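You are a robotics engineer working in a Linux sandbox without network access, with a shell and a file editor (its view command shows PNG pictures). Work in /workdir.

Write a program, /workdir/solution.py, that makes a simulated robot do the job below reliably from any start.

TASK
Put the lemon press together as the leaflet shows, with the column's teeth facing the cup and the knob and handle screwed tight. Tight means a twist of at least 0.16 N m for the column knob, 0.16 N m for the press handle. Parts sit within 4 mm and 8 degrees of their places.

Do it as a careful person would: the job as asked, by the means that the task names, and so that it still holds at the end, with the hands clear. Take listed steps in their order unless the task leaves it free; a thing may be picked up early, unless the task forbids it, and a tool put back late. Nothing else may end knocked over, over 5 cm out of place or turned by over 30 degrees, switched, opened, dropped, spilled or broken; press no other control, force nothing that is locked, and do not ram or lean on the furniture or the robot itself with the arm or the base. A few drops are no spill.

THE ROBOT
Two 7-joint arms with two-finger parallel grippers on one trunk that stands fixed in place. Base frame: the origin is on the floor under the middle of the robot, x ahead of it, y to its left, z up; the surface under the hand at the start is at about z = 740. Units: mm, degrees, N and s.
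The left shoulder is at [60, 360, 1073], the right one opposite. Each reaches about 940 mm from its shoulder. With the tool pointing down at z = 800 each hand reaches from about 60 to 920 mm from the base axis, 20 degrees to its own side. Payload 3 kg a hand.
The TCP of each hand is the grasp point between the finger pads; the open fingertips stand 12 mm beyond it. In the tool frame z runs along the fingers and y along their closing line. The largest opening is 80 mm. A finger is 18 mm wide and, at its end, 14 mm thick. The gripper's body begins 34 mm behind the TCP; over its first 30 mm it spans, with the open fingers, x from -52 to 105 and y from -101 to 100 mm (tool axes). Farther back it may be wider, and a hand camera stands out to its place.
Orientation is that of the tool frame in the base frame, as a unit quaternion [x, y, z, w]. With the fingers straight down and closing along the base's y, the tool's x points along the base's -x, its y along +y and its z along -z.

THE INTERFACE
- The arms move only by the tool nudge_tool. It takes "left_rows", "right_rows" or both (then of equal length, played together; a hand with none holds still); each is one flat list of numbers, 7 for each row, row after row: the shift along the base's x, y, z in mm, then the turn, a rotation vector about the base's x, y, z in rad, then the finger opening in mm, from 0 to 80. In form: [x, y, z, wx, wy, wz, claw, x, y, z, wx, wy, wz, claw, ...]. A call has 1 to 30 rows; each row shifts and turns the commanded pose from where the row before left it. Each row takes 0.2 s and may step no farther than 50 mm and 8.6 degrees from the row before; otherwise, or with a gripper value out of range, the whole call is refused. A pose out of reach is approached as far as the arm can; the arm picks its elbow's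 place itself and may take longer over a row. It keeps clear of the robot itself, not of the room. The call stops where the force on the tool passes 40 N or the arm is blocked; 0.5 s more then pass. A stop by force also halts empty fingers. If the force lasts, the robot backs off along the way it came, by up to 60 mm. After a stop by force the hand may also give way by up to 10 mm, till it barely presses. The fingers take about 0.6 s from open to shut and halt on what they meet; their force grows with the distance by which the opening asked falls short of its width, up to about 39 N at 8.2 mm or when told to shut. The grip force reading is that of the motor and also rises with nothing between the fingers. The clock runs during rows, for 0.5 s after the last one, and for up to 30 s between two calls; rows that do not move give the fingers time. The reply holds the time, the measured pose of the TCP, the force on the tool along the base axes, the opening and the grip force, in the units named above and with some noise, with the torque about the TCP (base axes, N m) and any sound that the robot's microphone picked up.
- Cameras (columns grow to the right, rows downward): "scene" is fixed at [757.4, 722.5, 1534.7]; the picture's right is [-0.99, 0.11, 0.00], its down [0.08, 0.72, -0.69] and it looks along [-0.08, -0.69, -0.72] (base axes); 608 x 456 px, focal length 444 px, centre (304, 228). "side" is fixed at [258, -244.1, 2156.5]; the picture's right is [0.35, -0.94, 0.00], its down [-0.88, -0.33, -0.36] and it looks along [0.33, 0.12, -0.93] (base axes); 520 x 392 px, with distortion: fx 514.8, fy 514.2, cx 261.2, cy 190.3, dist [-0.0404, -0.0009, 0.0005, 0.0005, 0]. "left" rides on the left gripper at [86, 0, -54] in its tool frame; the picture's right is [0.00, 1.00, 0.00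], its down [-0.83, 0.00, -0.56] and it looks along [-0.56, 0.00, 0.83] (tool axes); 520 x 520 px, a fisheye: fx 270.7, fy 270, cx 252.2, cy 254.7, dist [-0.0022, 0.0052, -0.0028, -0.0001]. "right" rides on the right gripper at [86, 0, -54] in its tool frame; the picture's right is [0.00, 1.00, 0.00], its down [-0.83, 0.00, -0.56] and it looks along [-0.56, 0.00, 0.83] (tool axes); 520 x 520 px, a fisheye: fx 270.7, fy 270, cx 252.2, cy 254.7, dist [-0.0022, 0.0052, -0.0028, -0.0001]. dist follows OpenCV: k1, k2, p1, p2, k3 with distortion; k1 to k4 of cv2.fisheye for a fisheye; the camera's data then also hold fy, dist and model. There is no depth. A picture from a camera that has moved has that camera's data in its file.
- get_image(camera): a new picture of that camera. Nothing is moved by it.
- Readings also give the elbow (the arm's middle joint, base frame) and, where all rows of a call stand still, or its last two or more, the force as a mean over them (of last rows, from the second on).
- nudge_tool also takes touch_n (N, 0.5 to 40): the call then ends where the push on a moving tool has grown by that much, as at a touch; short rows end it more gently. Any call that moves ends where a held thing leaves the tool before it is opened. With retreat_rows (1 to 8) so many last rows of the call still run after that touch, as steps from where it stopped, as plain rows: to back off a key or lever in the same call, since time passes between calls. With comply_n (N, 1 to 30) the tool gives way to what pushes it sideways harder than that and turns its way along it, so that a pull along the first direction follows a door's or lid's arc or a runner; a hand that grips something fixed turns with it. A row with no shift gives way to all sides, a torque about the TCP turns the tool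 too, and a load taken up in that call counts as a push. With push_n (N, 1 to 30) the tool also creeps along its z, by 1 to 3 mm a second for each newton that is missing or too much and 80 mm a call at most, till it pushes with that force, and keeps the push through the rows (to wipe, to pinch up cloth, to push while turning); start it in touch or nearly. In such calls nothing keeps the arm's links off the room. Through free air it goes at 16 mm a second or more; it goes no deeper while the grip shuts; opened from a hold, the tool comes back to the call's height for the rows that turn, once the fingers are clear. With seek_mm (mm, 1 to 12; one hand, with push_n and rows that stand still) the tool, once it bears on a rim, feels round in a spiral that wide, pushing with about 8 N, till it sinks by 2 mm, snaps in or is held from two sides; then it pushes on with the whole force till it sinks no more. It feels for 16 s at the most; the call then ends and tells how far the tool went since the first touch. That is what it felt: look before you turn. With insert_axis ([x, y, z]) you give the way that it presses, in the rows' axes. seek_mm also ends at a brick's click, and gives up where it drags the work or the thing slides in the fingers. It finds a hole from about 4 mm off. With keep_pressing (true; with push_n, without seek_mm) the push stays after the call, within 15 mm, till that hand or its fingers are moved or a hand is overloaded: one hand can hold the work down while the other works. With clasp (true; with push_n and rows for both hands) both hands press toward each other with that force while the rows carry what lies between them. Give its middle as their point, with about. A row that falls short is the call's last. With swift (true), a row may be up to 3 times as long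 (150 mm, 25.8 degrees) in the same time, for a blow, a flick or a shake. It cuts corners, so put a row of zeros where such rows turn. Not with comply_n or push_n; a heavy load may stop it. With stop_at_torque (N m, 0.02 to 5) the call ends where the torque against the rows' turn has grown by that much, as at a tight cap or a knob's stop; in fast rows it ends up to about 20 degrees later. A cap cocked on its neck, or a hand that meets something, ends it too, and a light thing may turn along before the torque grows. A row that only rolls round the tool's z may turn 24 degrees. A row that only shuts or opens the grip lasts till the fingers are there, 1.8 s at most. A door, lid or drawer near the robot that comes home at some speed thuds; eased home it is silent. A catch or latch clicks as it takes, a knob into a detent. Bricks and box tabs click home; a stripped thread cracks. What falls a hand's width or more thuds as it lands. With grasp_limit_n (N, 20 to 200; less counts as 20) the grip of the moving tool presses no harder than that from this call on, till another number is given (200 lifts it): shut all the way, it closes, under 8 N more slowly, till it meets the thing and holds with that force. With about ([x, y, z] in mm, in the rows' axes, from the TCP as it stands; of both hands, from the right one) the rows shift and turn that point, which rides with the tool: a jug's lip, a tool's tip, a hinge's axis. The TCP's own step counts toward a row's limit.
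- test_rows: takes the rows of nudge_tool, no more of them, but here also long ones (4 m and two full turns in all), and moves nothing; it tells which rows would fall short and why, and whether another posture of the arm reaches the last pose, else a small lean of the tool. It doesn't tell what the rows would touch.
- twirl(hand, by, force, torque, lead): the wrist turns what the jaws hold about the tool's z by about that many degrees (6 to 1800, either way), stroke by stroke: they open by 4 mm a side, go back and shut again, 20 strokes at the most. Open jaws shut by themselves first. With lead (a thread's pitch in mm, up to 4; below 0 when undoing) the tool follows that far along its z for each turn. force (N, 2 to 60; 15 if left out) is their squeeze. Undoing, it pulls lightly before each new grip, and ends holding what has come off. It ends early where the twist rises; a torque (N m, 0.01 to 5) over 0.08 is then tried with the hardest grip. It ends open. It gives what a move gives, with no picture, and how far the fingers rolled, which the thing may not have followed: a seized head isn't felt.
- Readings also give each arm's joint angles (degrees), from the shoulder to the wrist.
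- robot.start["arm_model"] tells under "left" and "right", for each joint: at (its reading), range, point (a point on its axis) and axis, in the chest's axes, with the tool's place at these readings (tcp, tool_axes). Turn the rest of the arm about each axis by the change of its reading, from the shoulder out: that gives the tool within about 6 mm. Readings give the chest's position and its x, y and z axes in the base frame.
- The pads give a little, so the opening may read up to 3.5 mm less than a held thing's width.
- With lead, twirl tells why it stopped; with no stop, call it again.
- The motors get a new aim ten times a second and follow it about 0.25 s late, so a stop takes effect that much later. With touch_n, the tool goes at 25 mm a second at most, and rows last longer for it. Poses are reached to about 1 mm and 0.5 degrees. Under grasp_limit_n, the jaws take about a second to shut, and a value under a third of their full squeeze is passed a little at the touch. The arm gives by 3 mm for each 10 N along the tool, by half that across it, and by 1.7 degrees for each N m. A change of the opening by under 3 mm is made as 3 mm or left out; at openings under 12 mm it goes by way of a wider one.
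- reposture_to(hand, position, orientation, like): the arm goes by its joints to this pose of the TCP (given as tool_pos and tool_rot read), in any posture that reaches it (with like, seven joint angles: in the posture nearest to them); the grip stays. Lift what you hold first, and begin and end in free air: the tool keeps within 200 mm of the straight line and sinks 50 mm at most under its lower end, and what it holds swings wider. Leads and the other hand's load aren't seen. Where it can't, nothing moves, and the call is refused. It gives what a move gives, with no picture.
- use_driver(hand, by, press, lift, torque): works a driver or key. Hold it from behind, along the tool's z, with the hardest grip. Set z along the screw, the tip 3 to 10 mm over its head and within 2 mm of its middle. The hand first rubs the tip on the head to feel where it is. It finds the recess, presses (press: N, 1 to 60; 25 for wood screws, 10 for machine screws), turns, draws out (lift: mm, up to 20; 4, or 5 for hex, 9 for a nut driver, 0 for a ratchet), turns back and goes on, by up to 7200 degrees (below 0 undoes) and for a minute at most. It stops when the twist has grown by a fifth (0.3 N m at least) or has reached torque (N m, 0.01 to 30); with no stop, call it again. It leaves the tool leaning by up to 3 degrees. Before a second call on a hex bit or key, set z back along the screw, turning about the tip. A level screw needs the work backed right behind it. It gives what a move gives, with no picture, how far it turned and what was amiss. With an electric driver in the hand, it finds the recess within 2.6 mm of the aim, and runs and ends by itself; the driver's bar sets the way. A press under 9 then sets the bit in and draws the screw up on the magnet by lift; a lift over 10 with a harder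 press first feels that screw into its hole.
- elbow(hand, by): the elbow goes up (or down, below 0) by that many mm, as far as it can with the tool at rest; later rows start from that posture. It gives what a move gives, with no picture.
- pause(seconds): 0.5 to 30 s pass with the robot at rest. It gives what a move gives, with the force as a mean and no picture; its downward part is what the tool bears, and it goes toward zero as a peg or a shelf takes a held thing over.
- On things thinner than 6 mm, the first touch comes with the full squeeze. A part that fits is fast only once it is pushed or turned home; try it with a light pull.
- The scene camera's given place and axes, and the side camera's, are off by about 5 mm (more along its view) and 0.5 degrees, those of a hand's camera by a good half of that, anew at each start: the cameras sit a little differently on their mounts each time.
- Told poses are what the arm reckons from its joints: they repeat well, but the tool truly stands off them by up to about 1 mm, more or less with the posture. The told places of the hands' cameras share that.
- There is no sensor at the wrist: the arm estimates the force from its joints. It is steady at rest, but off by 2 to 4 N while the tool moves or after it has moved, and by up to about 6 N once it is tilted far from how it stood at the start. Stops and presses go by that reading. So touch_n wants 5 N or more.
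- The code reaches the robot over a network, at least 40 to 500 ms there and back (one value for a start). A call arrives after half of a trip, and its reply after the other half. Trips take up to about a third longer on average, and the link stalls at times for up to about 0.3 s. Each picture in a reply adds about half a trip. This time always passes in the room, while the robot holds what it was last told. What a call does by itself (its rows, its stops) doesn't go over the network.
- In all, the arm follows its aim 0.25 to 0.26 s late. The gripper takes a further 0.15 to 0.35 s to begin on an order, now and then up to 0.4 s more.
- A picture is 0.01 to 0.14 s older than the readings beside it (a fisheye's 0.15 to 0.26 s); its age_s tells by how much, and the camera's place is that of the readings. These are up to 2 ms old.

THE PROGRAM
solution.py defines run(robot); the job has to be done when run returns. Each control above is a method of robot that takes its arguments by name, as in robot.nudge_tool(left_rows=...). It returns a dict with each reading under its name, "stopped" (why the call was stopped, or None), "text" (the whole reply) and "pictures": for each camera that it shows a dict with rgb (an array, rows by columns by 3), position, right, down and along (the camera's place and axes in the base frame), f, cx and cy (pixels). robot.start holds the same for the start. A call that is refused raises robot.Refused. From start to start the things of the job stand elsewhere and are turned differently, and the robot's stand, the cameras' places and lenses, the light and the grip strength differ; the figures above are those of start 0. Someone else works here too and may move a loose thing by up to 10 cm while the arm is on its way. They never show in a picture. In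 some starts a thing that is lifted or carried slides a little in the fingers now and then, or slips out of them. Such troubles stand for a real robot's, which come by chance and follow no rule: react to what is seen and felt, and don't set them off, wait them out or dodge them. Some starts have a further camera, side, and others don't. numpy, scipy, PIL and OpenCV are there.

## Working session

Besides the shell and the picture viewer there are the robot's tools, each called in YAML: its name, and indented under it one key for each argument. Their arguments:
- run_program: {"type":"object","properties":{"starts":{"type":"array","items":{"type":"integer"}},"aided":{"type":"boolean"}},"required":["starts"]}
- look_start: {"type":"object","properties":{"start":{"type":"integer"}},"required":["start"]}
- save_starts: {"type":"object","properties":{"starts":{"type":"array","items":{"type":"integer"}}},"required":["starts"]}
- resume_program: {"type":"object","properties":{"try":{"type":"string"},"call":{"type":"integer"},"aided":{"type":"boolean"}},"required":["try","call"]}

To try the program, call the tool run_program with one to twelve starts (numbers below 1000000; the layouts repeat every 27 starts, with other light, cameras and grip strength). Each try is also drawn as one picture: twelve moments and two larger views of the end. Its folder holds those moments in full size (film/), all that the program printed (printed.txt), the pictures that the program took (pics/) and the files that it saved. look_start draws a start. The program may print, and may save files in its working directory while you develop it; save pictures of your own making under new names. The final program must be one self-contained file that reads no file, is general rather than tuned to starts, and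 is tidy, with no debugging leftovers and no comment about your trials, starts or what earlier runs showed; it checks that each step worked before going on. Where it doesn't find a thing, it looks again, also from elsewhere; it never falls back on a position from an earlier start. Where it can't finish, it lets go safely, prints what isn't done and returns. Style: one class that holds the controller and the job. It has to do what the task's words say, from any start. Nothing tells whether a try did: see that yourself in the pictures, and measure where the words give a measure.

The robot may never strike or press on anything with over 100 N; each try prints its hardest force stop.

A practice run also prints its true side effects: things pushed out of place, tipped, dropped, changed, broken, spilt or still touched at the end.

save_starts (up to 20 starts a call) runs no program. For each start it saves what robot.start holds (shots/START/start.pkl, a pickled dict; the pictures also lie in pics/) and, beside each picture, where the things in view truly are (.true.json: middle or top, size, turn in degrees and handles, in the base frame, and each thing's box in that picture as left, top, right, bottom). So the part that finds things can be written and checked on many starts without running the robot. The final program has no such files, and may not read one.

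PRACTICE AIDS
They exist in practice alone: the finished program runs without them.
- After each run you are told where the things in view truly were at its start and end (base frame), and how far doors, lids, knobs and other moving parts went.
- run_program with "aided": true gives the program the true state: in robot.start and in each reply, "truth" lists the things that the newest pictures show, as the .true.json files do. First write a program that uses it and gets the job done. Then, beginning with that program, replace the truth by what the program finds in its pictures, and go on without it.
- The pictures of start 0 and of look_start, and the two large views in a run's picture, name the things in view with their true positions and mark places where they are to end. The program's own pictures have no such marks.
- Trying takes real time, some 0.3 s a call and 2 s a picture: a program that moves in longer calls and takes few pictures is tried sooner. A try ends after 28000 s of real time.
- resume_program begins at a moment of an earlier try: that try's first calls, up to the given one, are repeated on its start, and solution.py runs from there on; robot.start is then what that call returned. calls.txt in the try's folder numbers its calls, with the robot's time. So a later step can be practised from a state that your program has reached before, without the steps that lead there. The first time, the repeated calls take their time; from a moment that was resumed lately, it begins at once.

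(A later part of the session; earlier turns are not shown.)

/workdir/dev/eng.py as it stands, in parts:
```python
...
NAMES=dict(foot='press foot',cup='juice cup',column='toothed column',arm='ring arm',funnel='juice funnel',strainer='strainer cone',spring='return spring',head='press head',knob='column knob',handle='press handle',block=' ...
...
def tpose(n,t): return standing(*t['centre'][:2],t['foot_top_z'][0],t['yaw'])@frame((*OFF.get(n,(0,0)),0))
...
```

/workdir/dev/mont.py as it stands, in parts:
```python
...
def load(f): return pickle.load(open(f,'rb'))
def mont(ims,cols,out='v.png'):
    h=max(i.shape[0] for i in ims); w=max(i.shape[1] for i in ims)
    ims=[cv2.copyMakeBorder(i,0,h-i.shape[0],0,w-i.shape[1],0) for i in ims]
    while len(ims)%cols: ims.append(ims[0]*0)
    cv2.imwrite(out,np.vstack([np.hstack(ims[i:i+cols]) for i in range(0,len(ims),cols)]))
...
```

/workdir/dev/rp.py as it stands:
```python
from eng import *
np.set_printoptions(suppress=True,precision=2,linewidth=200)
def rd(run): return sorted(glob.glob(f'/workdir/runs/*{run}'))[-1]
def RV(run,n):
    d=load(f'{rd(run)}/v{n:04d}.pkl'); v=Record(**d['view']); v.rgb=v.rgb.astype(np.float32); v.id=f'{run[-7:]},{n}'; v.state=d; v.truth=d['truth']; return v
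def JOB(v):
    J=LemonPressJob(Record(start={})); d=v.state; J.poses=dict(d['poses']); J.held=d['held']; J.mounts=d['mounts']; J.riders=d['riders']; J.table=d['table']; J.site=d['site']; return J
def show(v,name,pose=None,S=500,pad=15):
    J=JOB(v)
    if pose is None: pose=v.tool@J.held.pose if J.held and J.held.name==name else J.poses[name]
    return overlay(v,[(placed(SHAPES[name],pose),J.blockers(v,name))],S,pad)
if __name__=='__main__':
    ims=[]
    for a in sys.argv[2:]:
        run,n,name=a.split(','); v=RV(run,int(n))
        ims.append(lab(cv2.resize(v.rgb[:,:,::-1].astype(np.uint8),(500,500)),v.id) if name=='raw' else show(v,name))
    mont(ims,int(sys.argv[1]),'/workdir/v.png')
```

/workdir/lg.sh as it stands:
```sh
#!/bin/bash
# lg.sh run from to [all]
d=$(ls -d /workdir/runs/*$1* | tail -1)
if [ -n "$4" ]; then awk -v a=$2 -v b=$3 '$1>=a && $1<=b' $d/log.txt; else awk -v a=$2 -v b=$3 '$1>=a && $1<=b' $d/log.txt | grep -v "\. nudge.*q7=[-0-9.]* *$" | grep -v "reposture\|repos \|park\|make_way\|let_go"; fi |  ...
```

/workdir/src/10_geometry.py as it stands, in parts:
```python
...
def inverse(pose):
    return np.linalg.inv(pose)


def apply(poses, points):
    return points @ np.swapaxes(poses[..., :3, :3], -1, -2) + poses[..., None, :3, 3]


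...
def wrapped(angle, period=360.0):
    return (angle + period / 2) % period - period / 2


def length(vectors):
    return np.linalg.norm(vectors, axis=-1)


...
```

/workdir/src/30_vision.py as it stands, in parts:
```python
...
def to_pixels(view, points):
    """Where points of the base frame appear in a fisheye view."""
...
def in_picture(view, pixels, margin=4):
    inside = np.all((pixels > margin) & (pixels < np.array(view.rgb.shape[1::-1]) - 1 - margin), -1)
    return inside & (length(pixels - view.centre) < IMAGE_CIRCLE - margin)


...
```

View /workdir/v.png

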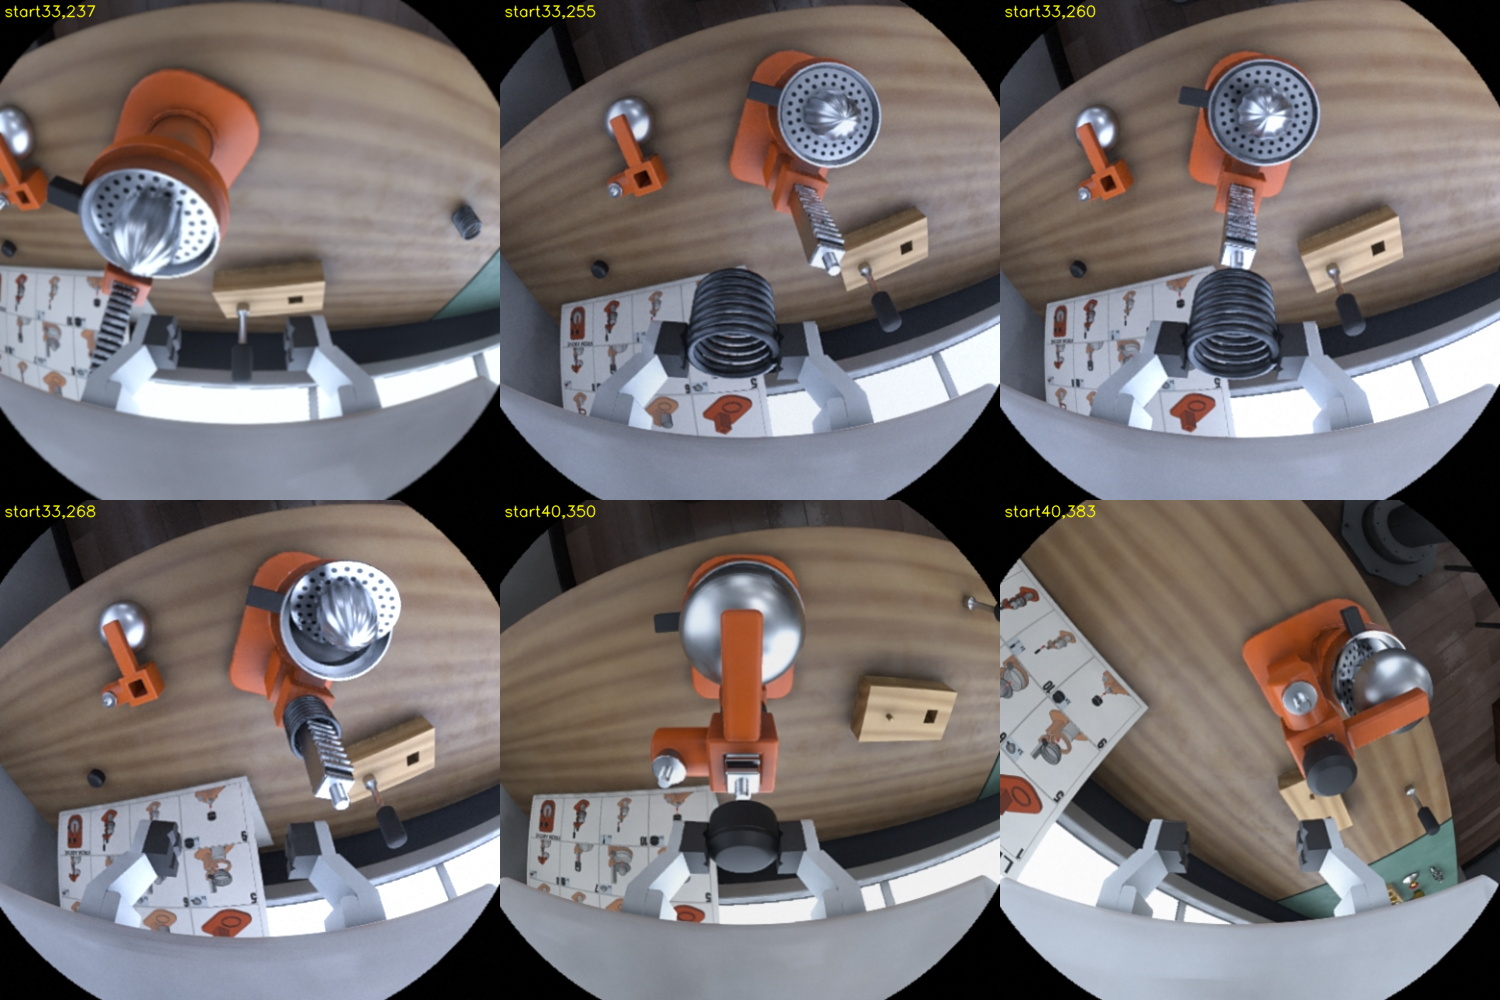

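```bash
cd /workdir && ls runs/021_start33 | grep -v "^v0"; sed -n 258,268p runs/021_start33/calls.txt | cut -c1-200; cat dev/alib.py | head -60; ./lg.sh 021_start40 345 384 all | cut -c1-330
```

```text
calls.txt
film
film.png
log.txt
pics
printed.txt
solution.py
258 436.0 s nudge_tool
259 437.6 s nudge_tool
260 437.8 s get_image
261 439.4 s nudge_tool
262 440.6 s nudge_tool
263 445.4 s nudge_tool
264 446.5 s nudge_tool
265 448.4 s nudge_tool
266 449.6 s nudge_tool
267 451.0 s nudge_tool
268 451.2 s get_image
OFF={'press foot':(0,45),'ring arm':(0,51),'juice funnel':(-11.5,0),'press head':(-10.5,43.5)}
PARK={'left':[520,400,1080],'right':[520,-400,1080]}
class A(X):
    def frame(s,n):
        t=s.truth[n]; R=Rz(t['yaw']); o=np.array(t['centre'])+R@[*OFF.get(n,(0,0)),0]; o[2]=t['foot_top_z'][0]; return o,t['yaw']
    def yaw(s,h):
        if not hasattr(s,'yw'): s.yw={'left':0,'right':0}
        R=s.pose(h)[1]@DOWN.T; y=np.degrees(np.arctan2(R[1,0],R[0,0])); q=s.last[h+'_joint angles'][6]
        ref=(q-15) if h=='left' else (15-q)
        return y+360*round((ref-y)/360)
    def to(s,h,p,yaw,**k):
        y0=s.yaw(h); p0=s.pose(h)[0]; n=max(1,math.ceil(abs(yaw-y0)/120))
        for i in range(1,n+1): r=s.go(h,p0+(np.array(p)-p0)*i/n,Rz(y0+(yaw-y0)*i/n)@DOWN,**k)
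        return r
    def fine(s,h,p,yaw):
        for i in range(4):
            s.to(h,p,yaw)
            if np.linalg.norm(s.pose(h)[0]-p)<0.5: break
    def up(s,h,z=1060): s.go(h,[*s.pose(h)[0][:2],z],step=25)
    def wrap(s,h,y,sym=360):
        c=-50 if h=='left' else 50
        if sym<360: c=0
        return y+sym*round((c-y)/sym)
    def show(s,n): t=s.truth[n]; print('   ',n,t['centre'],t['yaw'],'tilt',t['tilt'],t['foot_top_z'])
    def pick(s,h,n,loc,ryaw,gap,sym=360,yaw=None,**k):
        o,y=s.frame(n); p=o+Rz(y)@np.array(loc,float); ty=s.wrap(h,y+ryaw,sym) if yaw is None else yaw
        s.up(h); s.to(h,[p[0],p[1],1060],ty,gap=gap); s.fine(h,p+[0,0,50],ty); s.pic(h,'pre_'+n.split()[-1])
        s.go(h,p,Rz(ty)@DOWN,step=8,touch_n=8); s.st(h,'at '+n)
        s.grip(h,0,**k); s.st(h,'grip'); s.pic(h,'grip_'+n.split()[-1])
        s.rel=(Rz(-y)@(s.pose(h)[0]-o),s.yaw(h)-y)
        s.by(h,[0,0,45],step=5); s.upd(s.r.pause(seconds=.6)); s.st(h,'lifted'); s.pic(h,'held_'+n.split()[-1]); s.show(n)
    def side(s,h,n,c):
        o='left' if h=='right' else 'right'; sg=1 if o=='right' else -1
        R=Rz(90*sg)@Ry(-30)@DOWN
        s.look(o,np.array(c)+[0,-sg*300,20],R,'side_'+n)
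    def park(s,h): s.up(h,1100); s.to(h,PARK[h],0)
    def place(s,h,n,o,y,hover,depth,free=False,safe=1060,**k):
        rp,ry=s.rel
        if free: ty=y; y=ty-ry
        else: ty=s.wrap(h,y+ry)
        p=np.array(o,float)+Rz(y)@rp
        s.up(h,safe); s.to(h,[p[0],p[1],safe],ty,step=25); s.fine(h,p+[0,0,hover],ty); s.st(h,'hover'); s.pic(h,'hover_'+n.split()[-1]); s.show(n)
        r=s.go(h,p+[0,0,-depth],Rz(ty)@DOWN,step=3,touch_n=7); s.st(h,f'down aim {p}'); s.pic(h,'down_'+n.split()[-1]); s.show(n)
    def release(s,h,n,extra=12):
        s.grip(h,min(80,s.last[h+'_finger_gap']+extra)); print('   ',[l for l in s.last['text'].split('\n') if 'sound' in l or 'hear' in l]); s.by(h,[0,0,50],step=8); s.pic(h,'rel_'+n.split()[-1]); s.show(n); s.up(h,1100)
 346 540.2 . nudge r (691.5,-26.6,982.4 y-9.3 t0.6) g28.5/36 F[-1.9, 1.1, -3.5] T[-0.24, -0.23, 0.02] q7=40.2 
 347 541.9 . nudge r (706.3,72.2,983.0 y-9.3 t0.9) g28.5/37 F[-2.9, 0.2, -4.7] T[0.0, -0.4, -0.17] q7=46.0 
 349 543.6 . nudge r (699.0,22.4,983.9 y-9.4 t0.9) g28.5/37 F[-3.3, 0.5, -1.7] T[-0.04, -0.32, 0.07] q7=43.5 
 350 543.6 fit m0.94 s0.65 d[ 0.2 0. -0.3] r[-0.1 0.1 0. ]
 350 543.6 fit m0.94 s0.66 d[ 0.3 0. -0.5] r[-0.2 0.6 0.2]
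 350 543.6 locate_held [v345 v348 v350] = True inhand [-0.1 0. 15.6] world(699.4,22.3,968.3 y20.1 t0.3) ERR(0.3,-0.7,0.2 y90) truetilt 1 z968.0
 350 543.6 fit m0.66 s0.25 d[ 0.2 0.1 -0.1] r[-0. 0. -0.]
 350 543.6 locate column [v345 v348 v350] [1.50 0.80 0.70 1.20] = True (700.1,21.9,750.9 y-99.6 t0.2) ERR(-0.2,-0.0,-1.1 y0) truetilt 1 z752.0
 351 545.1 . nudge r (699.3,21.8,975.7 y-8.9 t0.8) g28.5/37 F[-2.2, -0.8, -2.6] T[0.15, -0.31, 0.13] q7=42.8 
 352 546.8 . nudge r (698.8,21.9,965.4 y-8.9 t0.7) g28.5/37 F[-2.5, 2.8, -0.5] T[-0.38, -0.3, 0.09] q7=42.9 {'touch_n': 7} STOP row 5 (right hand): TOUCH
 352 546.8 < lower = True 
 352 546.8 > screw_down knob right
 353 609.1 . twirl r (699.0,21.0,963.8 y-9.2 t0.8) g44.9/0 F[-2.5, 0.6, -2.1] T[-0.03, -0.35, 0.11] q7=41.6 {'by': 900, 'force': 20, 'torque': 0.22, 'lead': 1.25} TXT clock: 609.1
 354 672.4 . twirl r (699.2,23.0,961.7 y-9.6 t1.5) g44.9/0 F[-0.3, 0.3, -1.5] T[-0.08, -0.03, 0.01] q7=41.9 {'by': 900, 'force': 20, 'torque': 0.22, 'lead': 1.25} TXT clock: 672.4
 355 709.2 . twirl r (699.9,22.2,960.5 y51.1 t2.2) g44.9/0 F[0.0, 0.9, -2.0] T[-0.17, 0.0, 0.0] q7=-15.2 {'by': 900, 'force': 20, 'torque': 0.22, 'lead': 1.25} STOP the twist at the wrist rose to the 
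 356 711.0 . nudge r (700.0,22.1,960.5 y50.9 t2.1) g28.5/37 F[0.4, 0.6, -1.6] T[-0.2, -0.03, -0.06] q7=-15.1 
 357 716.0 . nudge r (699.6,22.1,960.5 y11.5 t2.0) g29.0/37 F[0.7, 1.0, -1.3] T[-0.08, 0.07, 0.25] q7=22.1 
 358 718.2 . pause r (699.6,22.2,960.5 y11.3 t1.8) g29.0/37 F[0.7, 0.9, -1.3] T[0.01, 0.13, 0.2] q7=22.1 {'seconds': 1.5} 
 358 718.2 twist right = -0.20 
 359 719.3 . nudge r (699.8,21.9,960.5 y10.9 t2.1) g39.0/0 F[1.5, 1.6, -2.7] T[-0.35, 0.11, 0.08] q7=22.6 
 360 721.4 . pause r (699.6,22.3,960.5 y10.9 t2.1) g39.0/0 F[1.6, 1.6, -2.7] T[-0.34, 0.13, 0.1] q7=22.7 {'seconds': 1.5} 
 360 721.4 twist right = -0.10 
 361 723.5 . nudge r (700.3,21.7,960.6 y51.1 t2.4) g39.0/0 F[-1.9, 0.6, -0.9] T[-0.14, -0.13, 0.03] q7=-15.2 
 362 724.7 . nudge r (700.1,21.8,960.6 y51.1 t2.4) g28.7/37 F[-2.1, 0.5, -0.9] T[-0.13, -0.1, 0.04] q7=-15.2 
 363 729.8 . nudge r (700.6,22.3,960.9 y11.5 t2.1) g28.9/37 F[-0.7, 0.7, -0.6] T[0.1, -0.16, 0.22] q7=22.0 
 364 731.9 . pause r (700.6,22.3,960.9 y11.5 t2.1) g28.9/37 F[-0.8, 0.4, -0.4] T[0.12, -0.13, 0.23] q7=22.0 {'seconds': 1.5} 
 364 731.9 twist right = -0.23 
 365 733.2 . nudge r (700.1,21.8,960.8 y11.0 t2.3) g38.9/0 F[-0.7, 2.0, -0.6] T[-0.13, -0.16, 0.09] q7=22.7 
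 366 735.4 . pause r (700.1,21.8,960.8 y11.0 t2.3) g38.9/0 F[-0.8, 1.8, -0.6] T[-0.11, -0.17, 0.08] q7=22.7 {'seconds': 1.5} 
 366 735.4 twist right = -0.07 
 367 737.5 . nudge r (700.0,22.3,960.8 y51.2 t2.5) g38.9/0 F[-1.9, 0.6, -1.9] T[-0.05, -0.13, -0.01] q7=-15.3 
 368 738.7 . nudge r (699.8,22.4,960.9 y51.1 t2.5) g28.6/37 F[-2.4, 0.5, -1.8] T[-0.05, -0.15, -0.02] q7=-15.2 
 369 743.8 . nudge r (700.6,22.3,961.1 y11.6 t2.3) g28.9/37 F[0.8, 0.7, 0.9] T[0.04, 0.1, 0.29] q7=22.0 
 370 745.9 . pause r (700.5,22.3,961.1 y11.6 t2.3) g28.9/37 F[0.7, 0.9, 0.9] T[-0.02, 0.08, 0.26] q7=22.1 {'seconds': 1.5} 
 370 745.9 twist right = -0.26 
 371 747.0 . nudge r (699.8,22.0,960.9 y11.1 t2.3) g38.9/0 F[-1.4, -0.1, 1.1] T[-0.11, -0.14, 0.17] q7=22.5 
 372 749.1 . pause r (699.9,22.1,960.9 y11.1 t2.3) g38.9/0 F[-1.5, 0.1, 1.3] T[-0.12, -0.14, 0.17] q7=22.5 {'seconds': 1.5} 
 372 749.1 twist right = -0.16 
 373 751.2 . nudge r (699.6,22.3,960.4 y51.2 t2.7) g38.9/0 F[-1.3, 1.1, -2.0] T[-0.13, -0.19, -0.13] q7=-15.3 
 374 752.4 . nudge r (699.4,22.5,960.5 y51.2 t2.7) g28.7/37 F[-2.2, 1.4, -1.8] T[-0.12, -0.23, -0.12] q7=-15.2 
 375 757.5 . nudge r (700.0,22.4,960.4 y11.6 t2.4) g29.1/37 F[0.5, -0.5, -1.3] T[0.15, 0.15, 0.12] q7=22.1 
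 376 759.6 . pause r (700.0,22.4,960.4 y11.6 t2.2) g29.0/37 F[0.6, -0.3, -1.8] T[0.3, 0.22, 0.08] q7=22.0 {'seconds': 1.5} 
 376 759.6 twist right = -0.09 
 377 760.9 . nudge r (700.1,22.4,960.5 y11.5 t2.7) g39.0/0 F[0.7, 0.4, -1.7] T[0.02, 0.07, -0.05] q7=22.2 
 378 763.0 . pause r (700.1,22.4,960.4 y11.5 t2.7) g39.0/0 F[0.7, 0.4, -1.7] T[0.01, 0.06, -0.06] q7=22.2 {'seconds': 1.5} 
 378 763.0 twist right = 0.06 
 379 765.1 . nudge r (699.1,22.3,961.0 y51.2 t2.7) g39.0/0 F[-0.9, 2.6, 1.5] T[-0.2, -0.19, 0.01] q7=-15.1 
 379 765.1 < screw_down = False 
 379 765.1 > let_go right
 380 766.4 . nudge r (699.0,22.4,961.0 y51.2 t2.7) g48.0/0 F[-1.1, 2.7, 1.5] T[-0.19, -0.22, 0.02] q7=-15.1 
 381 768.2 . nudge r (698.9,21.9,1005.3 y51.1 t2.7) g48.0/0 F[-1.7, 1.6, -0.7] T[-0.24, -0.27, 0.02] q7=-15.6 
 381 768.2 < let_go = None 
 382 769.6 . nudge r (738.3,-8.9,1007.2 y51.1 t2.6) g48.0/0 F[-0.4, 2.1, -1.0] T[-0.25, -0.1, -0.05] q7=-19.7 
 384 771.3 . nudge r (659.9,53.1,1006.9 y51.1 t2.7) g48.0/0 F[-2.1, 1.9, -1.0] T[-0.21, -0.24, 0.08] q7=-11.5 
```

```bash
cd /workdir && cat > solution.py <<'E'
def run(robot):
    def see(tag):
        r=robot.get_image(camera='left'); T={t['name']:t for t in r['truth']}
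        print(tag,r['left_tool_pos'],*[(n[:6],T[n]['centre'],T[n]['tilt'],T[n]['foot_top_z']) for n in('strainer cone','juice funnel','ring arm','return spring') if n in T])
    see('start')
    r=robot.nudge_tool(left_rows=[0,0,0,0,0,0,44]); print(r['text'][-200:]); see('open')
    robot.pause(seconds=1); see('pause')
    robot.nudge_tool(left_rows=[0,0,9,0,0,0,44]*5); see('up')
    robot.pause(seconds=3); see('pause')
E
```

```text
(no output)
```

resume_program:
  try: "021_start33"
  call: 263
  aided: true

```text
start 33: the program crashed; ended at 446 s after 1 calls; force stops 0; side effects: press spring is still touched; picture: runs/022_start33/film.png
truly, at the start (base frame, mm): press foot middle [702.0, -1.0, 776.0], turned -103.0 degrees; juice cup middle [616.0, 390.0, 766.0], turned -130.0 degrees; toothed column middle [882.0, 161.0, 847.0], turned 11.0 degrees; ring arm middle [695.0, 236.0, 753.0], turned -52.0 degrees; juice funnel middle [668.0, -392.0, 764.0], turned -58.0 degrees; strainer cone middle [767.0, -198.0, 758.0], turned -175.0 degrees; return spring middle [737.0, 383.0, 758.0], turned -85.0 degrees; press head middle [648.0, -174.0, 763.0], turned -89.0 degrees; column knob middle [814.0, -330.0, 750.0], turned 129.0 degrees; press handle middle [896.0, 87.0, 833.0], turned -79.0 degrees; drying block middle [889.0, 126.0, 764.0], turned -79.0 degrees
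truly, at the end (base frame, mm): press foot middle [683.0, 22.0, 776.0], turned -120.0 degrees; juice cup middle [662.0, 34.0, 778.0], turned -161.0 degrees; toothed column middle [721.0, 0.0, 853.0], turned -120.0 degrees; ring arm middle [679.0, 25.0, 848.0], turned -120.0 degrees; juice funnel middle [657.0, 26.0, 836.0], turned -120.0 degrees; strainer cone middle [662.0, 36.0, 867.0], turned -145.0 degrees; return spring middle [719.0, 0.0, 907.0], turned -116.0 degrees; press head middle [648.0, -174.0, 763.0], turned -89.0 degrees; column knob middle [814.0, -330.0, 750.0], turned 129.0 degrees; press handle middle [896.0, 87.0, 833.0], turned -79.0 degrees; drying block middle [889.0, 126.0, 764.0], turned -79.0 degrees; press leaflet middle [972.0, -294.0, 873.0], turned -88.0 degrees
Traceback (most recent call last):
  File "solution.py", line 5, in run
    see('start')
    ~~~^^^^^^^^^
  File "solution.py", line 4, in see
    print(tag,r['left_tool_pos'],*[(n[:6],T[n]['centre'],T[n]['tilt'],T[n]['foot_top_z']) for n in('strainer cone','juice funnel','ring arm','return spring') if n in T])
              ~^^^^^^^^^^^^^^^^^
KeyError: 'left_tool_pos'
```

```bash
cd /workdir && sed -i "s/print(tag,r\['left_tool_pos'\],/print(tag,/" solution.py
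```

```text
(no output)
```

resume_program:
  try: "021_start33"
  call: 263
  aided: true

```text
start 33: the program ran to its end; ended at 456 s after 9 calls; force stops 0; side effects: none; picture: runs/023_start33/film.png
truly, at the start (base frame, mm): press foot middle [702.0, -1.0, 776.0], turned -103.0 degrees; juice cup middle [616.0, 390.0, 766.0], turned -130.0 degrees; toothed column middle [882.0, 161.0, 847.0], turned 11.0 degrees; ring arm middle [695.0, 236.0, 753.0], turned -52.0 degrees; juice funnel middle [668.0, -392.0, 764.0], turned -58.0 degrees; strainer cone middle [767.0, -198.0, 758.0], turned -175.0 degrees; return spring middle [737.0, 383.0, 758.0], turned -85.0 degrees; press head middle [648.0, -174.0, 763.0], turned -89.0 degrees; column knob middle [814.0, -330.0, 750.0], turned 129.0 degrees; press handle middle [896.0, 87.0, 833.0], turned -79.0 degrees; drying block middle [889.0, 126.0, 764.0], turned -79.0 degrees
truly, at the end (base frame, mm): press foot middle [683.0, 22.0, 776.0], turned -120.0 degrees; juice cup middle [662.0, 34.0, 778.0], turned -161.0 degrees; toothed column middle [721.0, -1.0, 853.0], turned -120.0 degrees; ring arm middle [679.0, 24.0, 848.0], turned -120.0 degrees; juice funnel middle [656.0, 25.0, 836.0], turned -120.0 degrees; strainer cone middle [660.0, 34.0, 867.0], turned -144.0 degrees; return spring middle [721.0, -1.0, 880.0], turned -117.0 degrees; press head middle [648.0, -174.0, 763.0], turned -89.0 degrees; column knob middle [814.0, -330.0, 750.0], turned 129.0 degrees; press handle middle [896.0, 87.0, 833.0], turned -79.0 degrees; drying block middle [889.0, 126.0, 764.0], turned -79.0 degrees; press leaflet middle [972.0, -294.0, 873.0], turned -88.0 degrees
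start ('strain', [661.0, 36.0, 867.0], 2, [847.0, 887.0]) ('juice ', [657.0, 26.0, 836.0], 2, [810.0, 861.0]) ('ring a', [679.0, 25.0, 848.0], 2, [832.0, 863.0]) ('return', [719.0, 0.0, 907.0], 1, [889.0, 926.0])
]
right_elbow: [49.1, -358.9, 1399.1]
left joints allow a turn about the tool's z of: [240.0, -110.0]
chest position: [0.1, 0.0, 1072.7]
chest axes: [[1.0, 0.0, 0.0], [0.0, 1.0, 0.0], [0.0, 0.0, 1.0]]
open ('strain', [660.0, 34.0, 867.0], 2, [847.0, 887.0]) ('juice ', [656.0, 25.0, 836.0], 2, [810.0, 861.0]) ('ring a', [679.0, 24.0, 848.0], 2, [832.0, 863.0]) ('return', [721.0, -1.0, 880.0], 2, [862.0, 899.0])
pause ('strain', [660.0, 34.0, 867.0], 2, [847.0, 887.0]) ('juice ', [656.0, 25.0, 836.0], 2, [810.0, 861.0]) ('ring a', [679.0, 24.0, 848.0], 2, [832.0, 863.0]) ('return', [721.0, -1.0, 880.0], 2, [862.0, 899.0])
up ('strain', [660.0, 34.0, 867.0], 2, [847.0, 887.0]) ('juice ', [656.0, 25.0, 836.0], 2, [810.0, 861.0]) ('ring a', [679.0, 24.0, 848.0], 2, [832.0, 863.0]) ('return', [721.0, -1.0, 880.0], 2, [862.0, 899.0])
pause ('strain', [660.0, 34.0, 867.0], 2, [847.0, 887.0]) ('juice ', [656.0, 25.0, 836.0], 2, [810.0, 861.0]) ('ring a', [679.0, 24.0, 848.0], 2, [832.0, 863.0]) ('return', [721.0, -1.0, 880.0], 2, [862.0, 899.0])
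```

```bash
cd /workdir/dev && export OMP_NUM_THREADS=1 && cat > z6.py <<'E'
from rp import *
import glob
run='021_start33'
ids=[int(f[-8:-4]) for f in sorted(glob.glob(rd(run)+'/v0*.pkl')) if 265<int(f[-8:-4])<305]; print(ids)
V=[RV(run,n) for n in ids]
ims=[]
for v in V:
    F=RV(run,268).state['poses']['funnel']
    c=apply(F,np.array([[0,0,45.]]))[0]; p=to_pixels(v,c[None])[0]; d=length(c-v.eye[:3,3]); r=270*65/d
    if not in_picture(v,p[None])[0] or d>330: continue
    k=250/r; M=np.array([[k,0,250-k*p[0]],[0,k,250-k*p[1]]])
    ims.append(lab(cv2.warpAffine(np.ascontiguousarray(v.rgb[:,:,::-1]).astype(np.uint8),M,(500,500),flags=cv2.INTER_CUBIC),v.id))
mont(ims[:6],3,'/workdir/v.png')
E
python3 z6.py
```

```text
[268, 270, 276, 285, 288, 291, 293, 302, 304]
```

View /workdir/v.png

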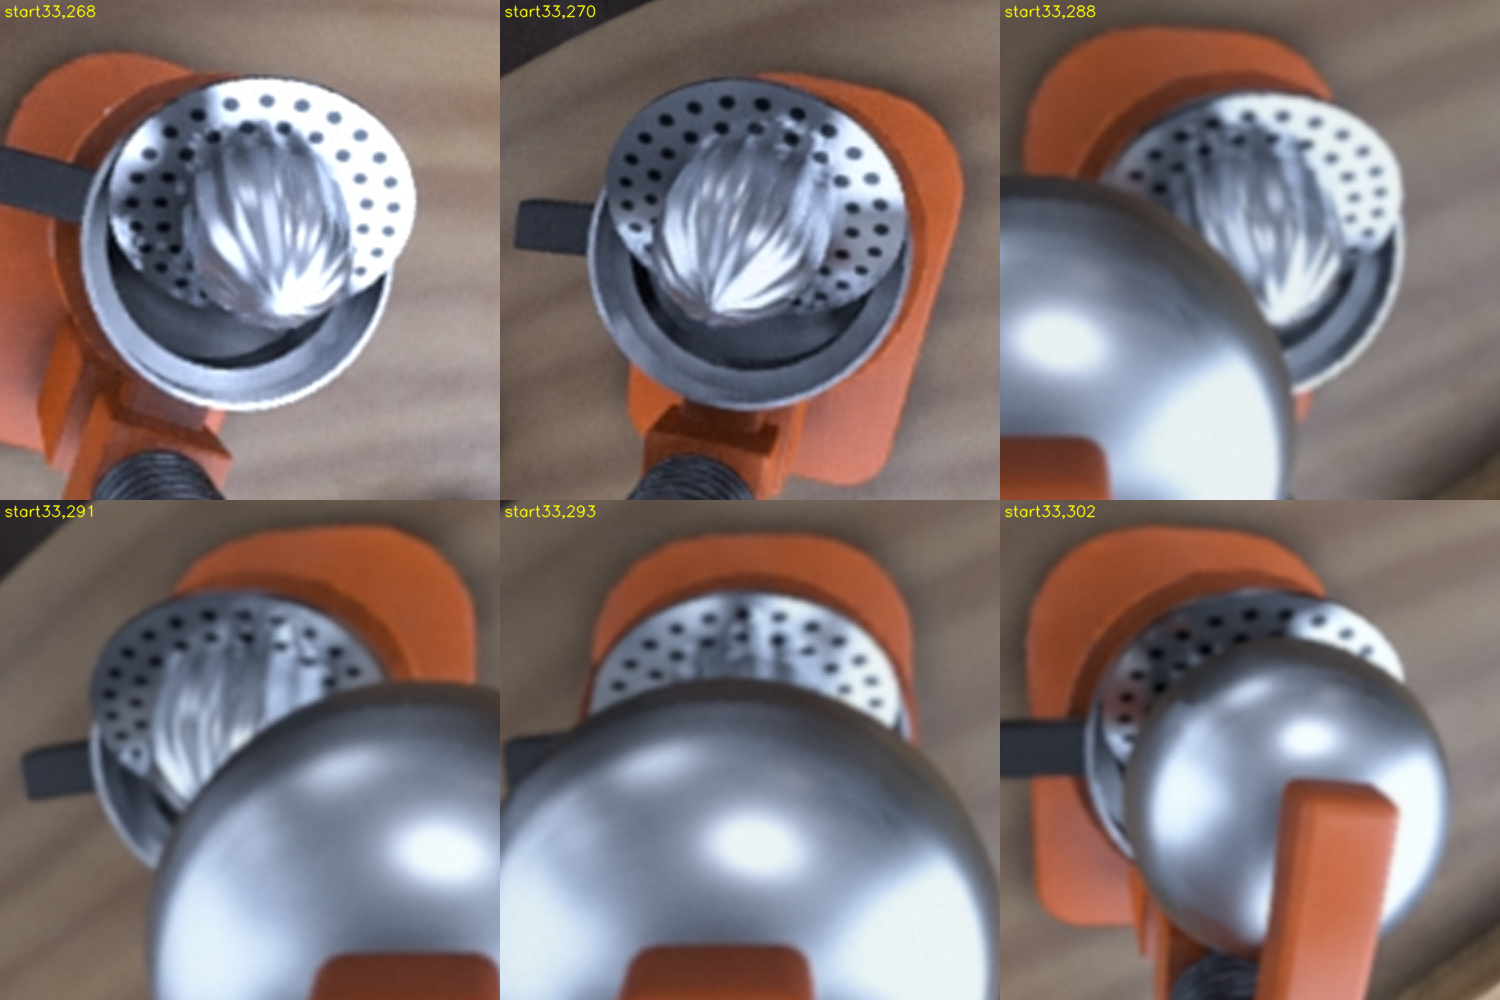

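```bash
cd /workdir/dev && export OMP_NUM_THREADS=1 && cat > z7.py <<'E'
from rp import *
for d in sorted(glob.glob('/workdir/runs/02[01]_*')+glob.glob('/workdir/runs/01[89]_*')):
    log=open(d+'/log.txt').read().split('\n')
    st=[(int(l.split()[0]),l.split()[-1]) for l in log if '> add_part' in l]
    t0=[n for n,p in st if p=='spring']
    if not t0: continue
    out=[]; last=None
    for f in sorted(glob.glob(d+'/v0*.pkl')):
        n=int(f[-8:-4])
        if n<t0[0]-4: continue
        T=load(f)['truth']; s,fu=T[NAMES['strainer']],T[NAMES['funnel']]
        rel=apply(inverse(tpose('funnel',fu)),np.array([s['centre']]))[0]
        k=(round(wrapped(s['yaw']-fu['yaw'])),s['tilt'],rel[:2].round(1))
        if last is None or abs(wrapped(k[0]-last[0]))>2 or length(k[2]-last[2])>1.6 or abs(k[1]-last[1])>2:
            out.append(f"{[p for m,p in st if m<=n][-1][:4]}@{n} y{k[0]} t{k[1]} {k[2]}"); last=k
    print(d[-11:],' | '.join(out[:9]))
E
python3 z7.py
```

```text
Traceback (most recent call last):
  File "/workdir/dev/z7.py", line 3, in <module>
    log=open(d+'/log.txt').read().split('\n')
        ~~~~^^^^^^^^^^^^^^
FileNotFoundError: [Errno 2] No such file or directory: '/workdir/runs/018_start21/log.txt'
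```

```bash
cd /workdir/dev && export OMP_NUM_THREADS=1 && sed -i 's/01\[89\]_/019_/' z7.py && python3 z7.py
```

```text
019_start30 stra@330 y-33 t2 [0.3 0.3]
020_start27 stra@229 y158 t2 [ 0.2 -1.4]
020_start28 stra@245 y95 t2 [-0.5 -1. ]
020_start30 stra@261 y177 t2 [-0. -2.] | hand@416 y-167 t2 [-0.9 -2.3]
020_start31 stra@233 y54 t2 [-0.4 -1.9]
021_start32 stra@212 y-102 t2 [ 0.9 -2. ]
021_start33 stra@235 y-25 t2 [ 0.3 -0.7] | spri@268 y-30 t35 [ 0.5 -2.9]
021_start35 stra@173 y16 t2 [ 0.1 -0.6] | knob@274 y18 t2 [ 0.4 -2.2]
021_start37 stra@245 y61 t2 [-0.5 -1. ]
021_start39 stra@263 y-32 t2 [-0.5 -1.1] | hand@408 y-21 t2 [-0.5 -1.1]
021_start40 stra@266 y130 t2 [ 0.5 -0.9] | knob@383 y-161 t38 [0.1 0.6] | knob@400 y-162 t45 [-0.1 -3.1] | knob@402 y-159 t27 [0.8 8.4] | knob@405 y-161 t38 [2.5 2.1] | knob@409 y-169 t31 [0.9 0.8]
021_start41 stra@203 y-59 t2 [ 0.3 -0.5] | knob@321 y-88 t2 [-0.2 -0.8] | knob@342 y-87 t9 [-0.9 -4.2] | knob@347 y-148 t2 [25.9 -3.5]
021_start42 stra@227 y-63 t2 [-1.  -1.9] | knob@329 y-63 t2 [ 1.3 -0.8]
021_start43 stra@241 y140 t2 [ 0.5 -2. ]
```

```bash
cd /workdir && sed -n 348,356p runs/021_start40/calls.txt; cat > solution.py <<'E'
import numpy as np
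def run(robot):
    last=[None]
    def see(tag):
        r=robot.get_image(camera='right'); T={t['name']:t for t in r['truth']}
        k=[(n[:4],[int(x) for x in T[n]['centre']],int(T[n]['yaw']),T[n]['tilt']) for n in('strainer cone','juice funnel','toothed column') if n in T]
        if k!=last[0]: print(tag,*k)
        last[0]=k
    see('start')
    for i in range(14):
        r=robot.twirl(hand='right',by=240,force=20,torque=.22,lead=1.25); see(f'tw{i} {r["right_tool_pos"]}')
        if r['stopped']: print(r['stopped']); break
    for i in range(5):
        robot.nudge_tool(right_rows=[0]*7); see('shut')
        r=robot.nudge_tool(right_rows=[0,0,0,0,0,-.035,0]*20); see(f'turn {r["right_torque"]}')
        r=robot.nudge_tool(right_rows=[0]*6+[39]); see(f'open {r["right_torque"]}')
        robot.nudge_tool(right_rows=[0,0,0,0,0,.14,39]*5); see('back')
E
```

```text
348 542.0 s get_image
349 543.6 s nudge_tool
350 543.7 s get_image
351 545.1 s nudge_tool
352 546.8 s nudge_tool
353 609.1 s twirl
354 672.4 s twirl
355 709.2 s twirl
356 711.0 s nudge_tool
```

resume_program:
  try: "021_start40"
  call: 352
  aided: true

```text
start 40: the program ran to its end; ended at 804 s after 59 calls; force stops 2, the hardest at 40 N; side effects: none; picture: runs/024_start40/film.png
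truly, at the start (base frame, mm): press foot middle [704.0, 13.0, 776.0], turned 98.0 degrees; juice cup middle [915.0, 216.0, 766.0], turned 153.0 degrees; toothed column middle [789.0, 272.0, 847.0], turned -8.0 degrees; ring arm middle [649.0, 204.0, 753.0], turned -18.0 degrees; juice funnel middle [657.0, -393.0, 764.0], turned -101.0 degrees; strainer cone middle [783.0, -132.0, 758.0], turned 9.0 degrees; return spring middle [731.0, 373.0, 758.0], turned -38.0 degrees; press head middle [657.0, -215.0, 763.0], turned 176.0 degrees; column knob middle [793.0, -287.0, 750.0], turned -90.0 degrees; press handle middle [778.0, 198.0, 833.0], turned -98.0 degrees; press leaflet middle [970.0, -272.0, 873.0], turned -92.0 degrees; drying block middle [784.0, 237.0, 764.0], turned -98.0 degrees
truly, at the end (base frame, mm): press foot middle [656.0, 30.0, 776.0], turned -100.0 degrees; juice cup middle [633.0, 35.0, 778.0], turned 174.0 degrees; toothed column middle [701.0, 22.0, 853.0], turned -102.0 degrees; ring arm middle [653.0, 33.0, 848.0], turned -102.0 degrees; juice funnel middle [631.0, 27.0, 836.0], turned -102.0 degrees; strainer cone middle [632.0, 38.0, 867.0], turned 28.0 degrees; return spring middle [701.0, 23.0, 880.0], turned -64.0 degrees; press head middle [657.0, 22.0, 920.0], turned -102.0 degrees; column knob middle [701.0, 22.0, 952.0], turned -72.0 degrees; press handle middle [630.0, 351.0, 797.0], turned -90.0 degrees; drying block middle [784.0, 237.0, 764.0], turned -98.0 degrees; press leaflet middle [970.0, -272.0, 873.0], turned -92.0 degrees
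start ('stra', [631, 35, 867], 30, 2) ('juic', [630, 25, 836], -100, 2) ('toot', [700, 22, 853], -100, 1)
tw2 [698.7, 20.5, 963.8] ('stra', [631, 35, 867], 30, 2) ('juic', [630, 24, 836], -100, 2) ('toot', [700, 22, 853], -100, 1)
tw4 [699.7, 21.2, 962.6] ('stra', [631, 36, 867], 30, 2) ('juic', [630, 25, 836], -100, 2) ('toot', [700, 23, 853], -100, 1)
tw5 [698.5, 21.5, 961.8] ('stra', [631, 35, 867], 30, 2) ('juic', [630, 25, 836], -100, 2) ('toot', [700, 22, 853], -100, 1)
tw7 [698.5, 20.8, 960.3] ('stra', [631, 36, 867], 30, 2) ('juic', [630, 25, 836], -100, 2) ('toot', [700, 22, 853], -100, 1)
tw8 [699.1, 21.6, 959.8] ('stra', [631, 34, 867], 32, 2) ('juic', [630, 23, 836], -98, 2) ('toot', [701, 23, 853], -99, 0)
the twist at the wrist rose to the torque asked for
shut ('stra', [631, 34, 867], 31, 2) ('juic', [630, 23, 836], -99, 2) ('toot', [701, 23, 853], -99, 0)
turn [-0.14, -0.13, 0.34] ('stra', [632, 37, 867], 29, 2) ('juic', [630, 27, 836], -101, 2) ('toot', [701, 22, 853], -102, 0)
shut ('stra', [632, 37, 867], 29, 2) ('juic', [630, 26, 836], -101, 2) ('toot', [701, 23, 853], -101, 0)
turn [-0.1, -0.2, 0.16] ('stra', [632, 37, 867], 28, 2) ('juic', [630, 27, 836], -101, 2) ('toot', [701, 22, 853], -102, 0)
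open [-0.17, -0.27, -0.06] ('stra', [632, 37, 867], 29, 2) ('juic', [630, 27, 836], -101, 2) ('toot', [701, 22, 853], -102, 0)
shut ('stra', [631, 36, 867], 29, 2) ('juic', [630, 26, 836], -100, 2) ('toot', [700, 23, 853], -101, 0)
turn [0.19, -0.26, 0.23] ('stra', [632, 37, 867], 28, 2) ('juic', [630, 27, 836], -101, 2) ('toot', [701, 22, 853], -102, 0)
open [0.03, -0.37, 0.04] ('stra', [632, 37, 867], 29, 2) ('juic', [630, 27, 836], -101, 2) ('toot', [701, 22, 853], -101, 0)
shut ('stra', [631, 37, 867], 29, 2) ('juic', [630, 26, 836], -101, 2) ('toot', [700, 23, 853], -101, 0)
turn [-0.08, -0.17, 0.38] ('stra', [632, 38, 867], 28, 2) ('juic', [630, 27, 836], -102, 2) ('toot', [701, 22, 853], -102, 0)
open [-0.17, -0.24, 0.13] ('stra', [632, 37, 867], 28, 2) ('juic', [630, 27, 836], -101, 2) ('toot', [701, 22, 853], -102, 0)
shut ('stra', [632, 37, 867], 29, 2) ('juic', [630, 26, 836], -101, 2) ('toot', [700, 23, 853], -101, 0)
turn [-0.27, -0.08, 0.31] ('stra', [632, 38, 867], 28, 2) ('juic', [631, 27, 836], -102, 2) ('toot', [701, 22, 853], -102, 0)
```

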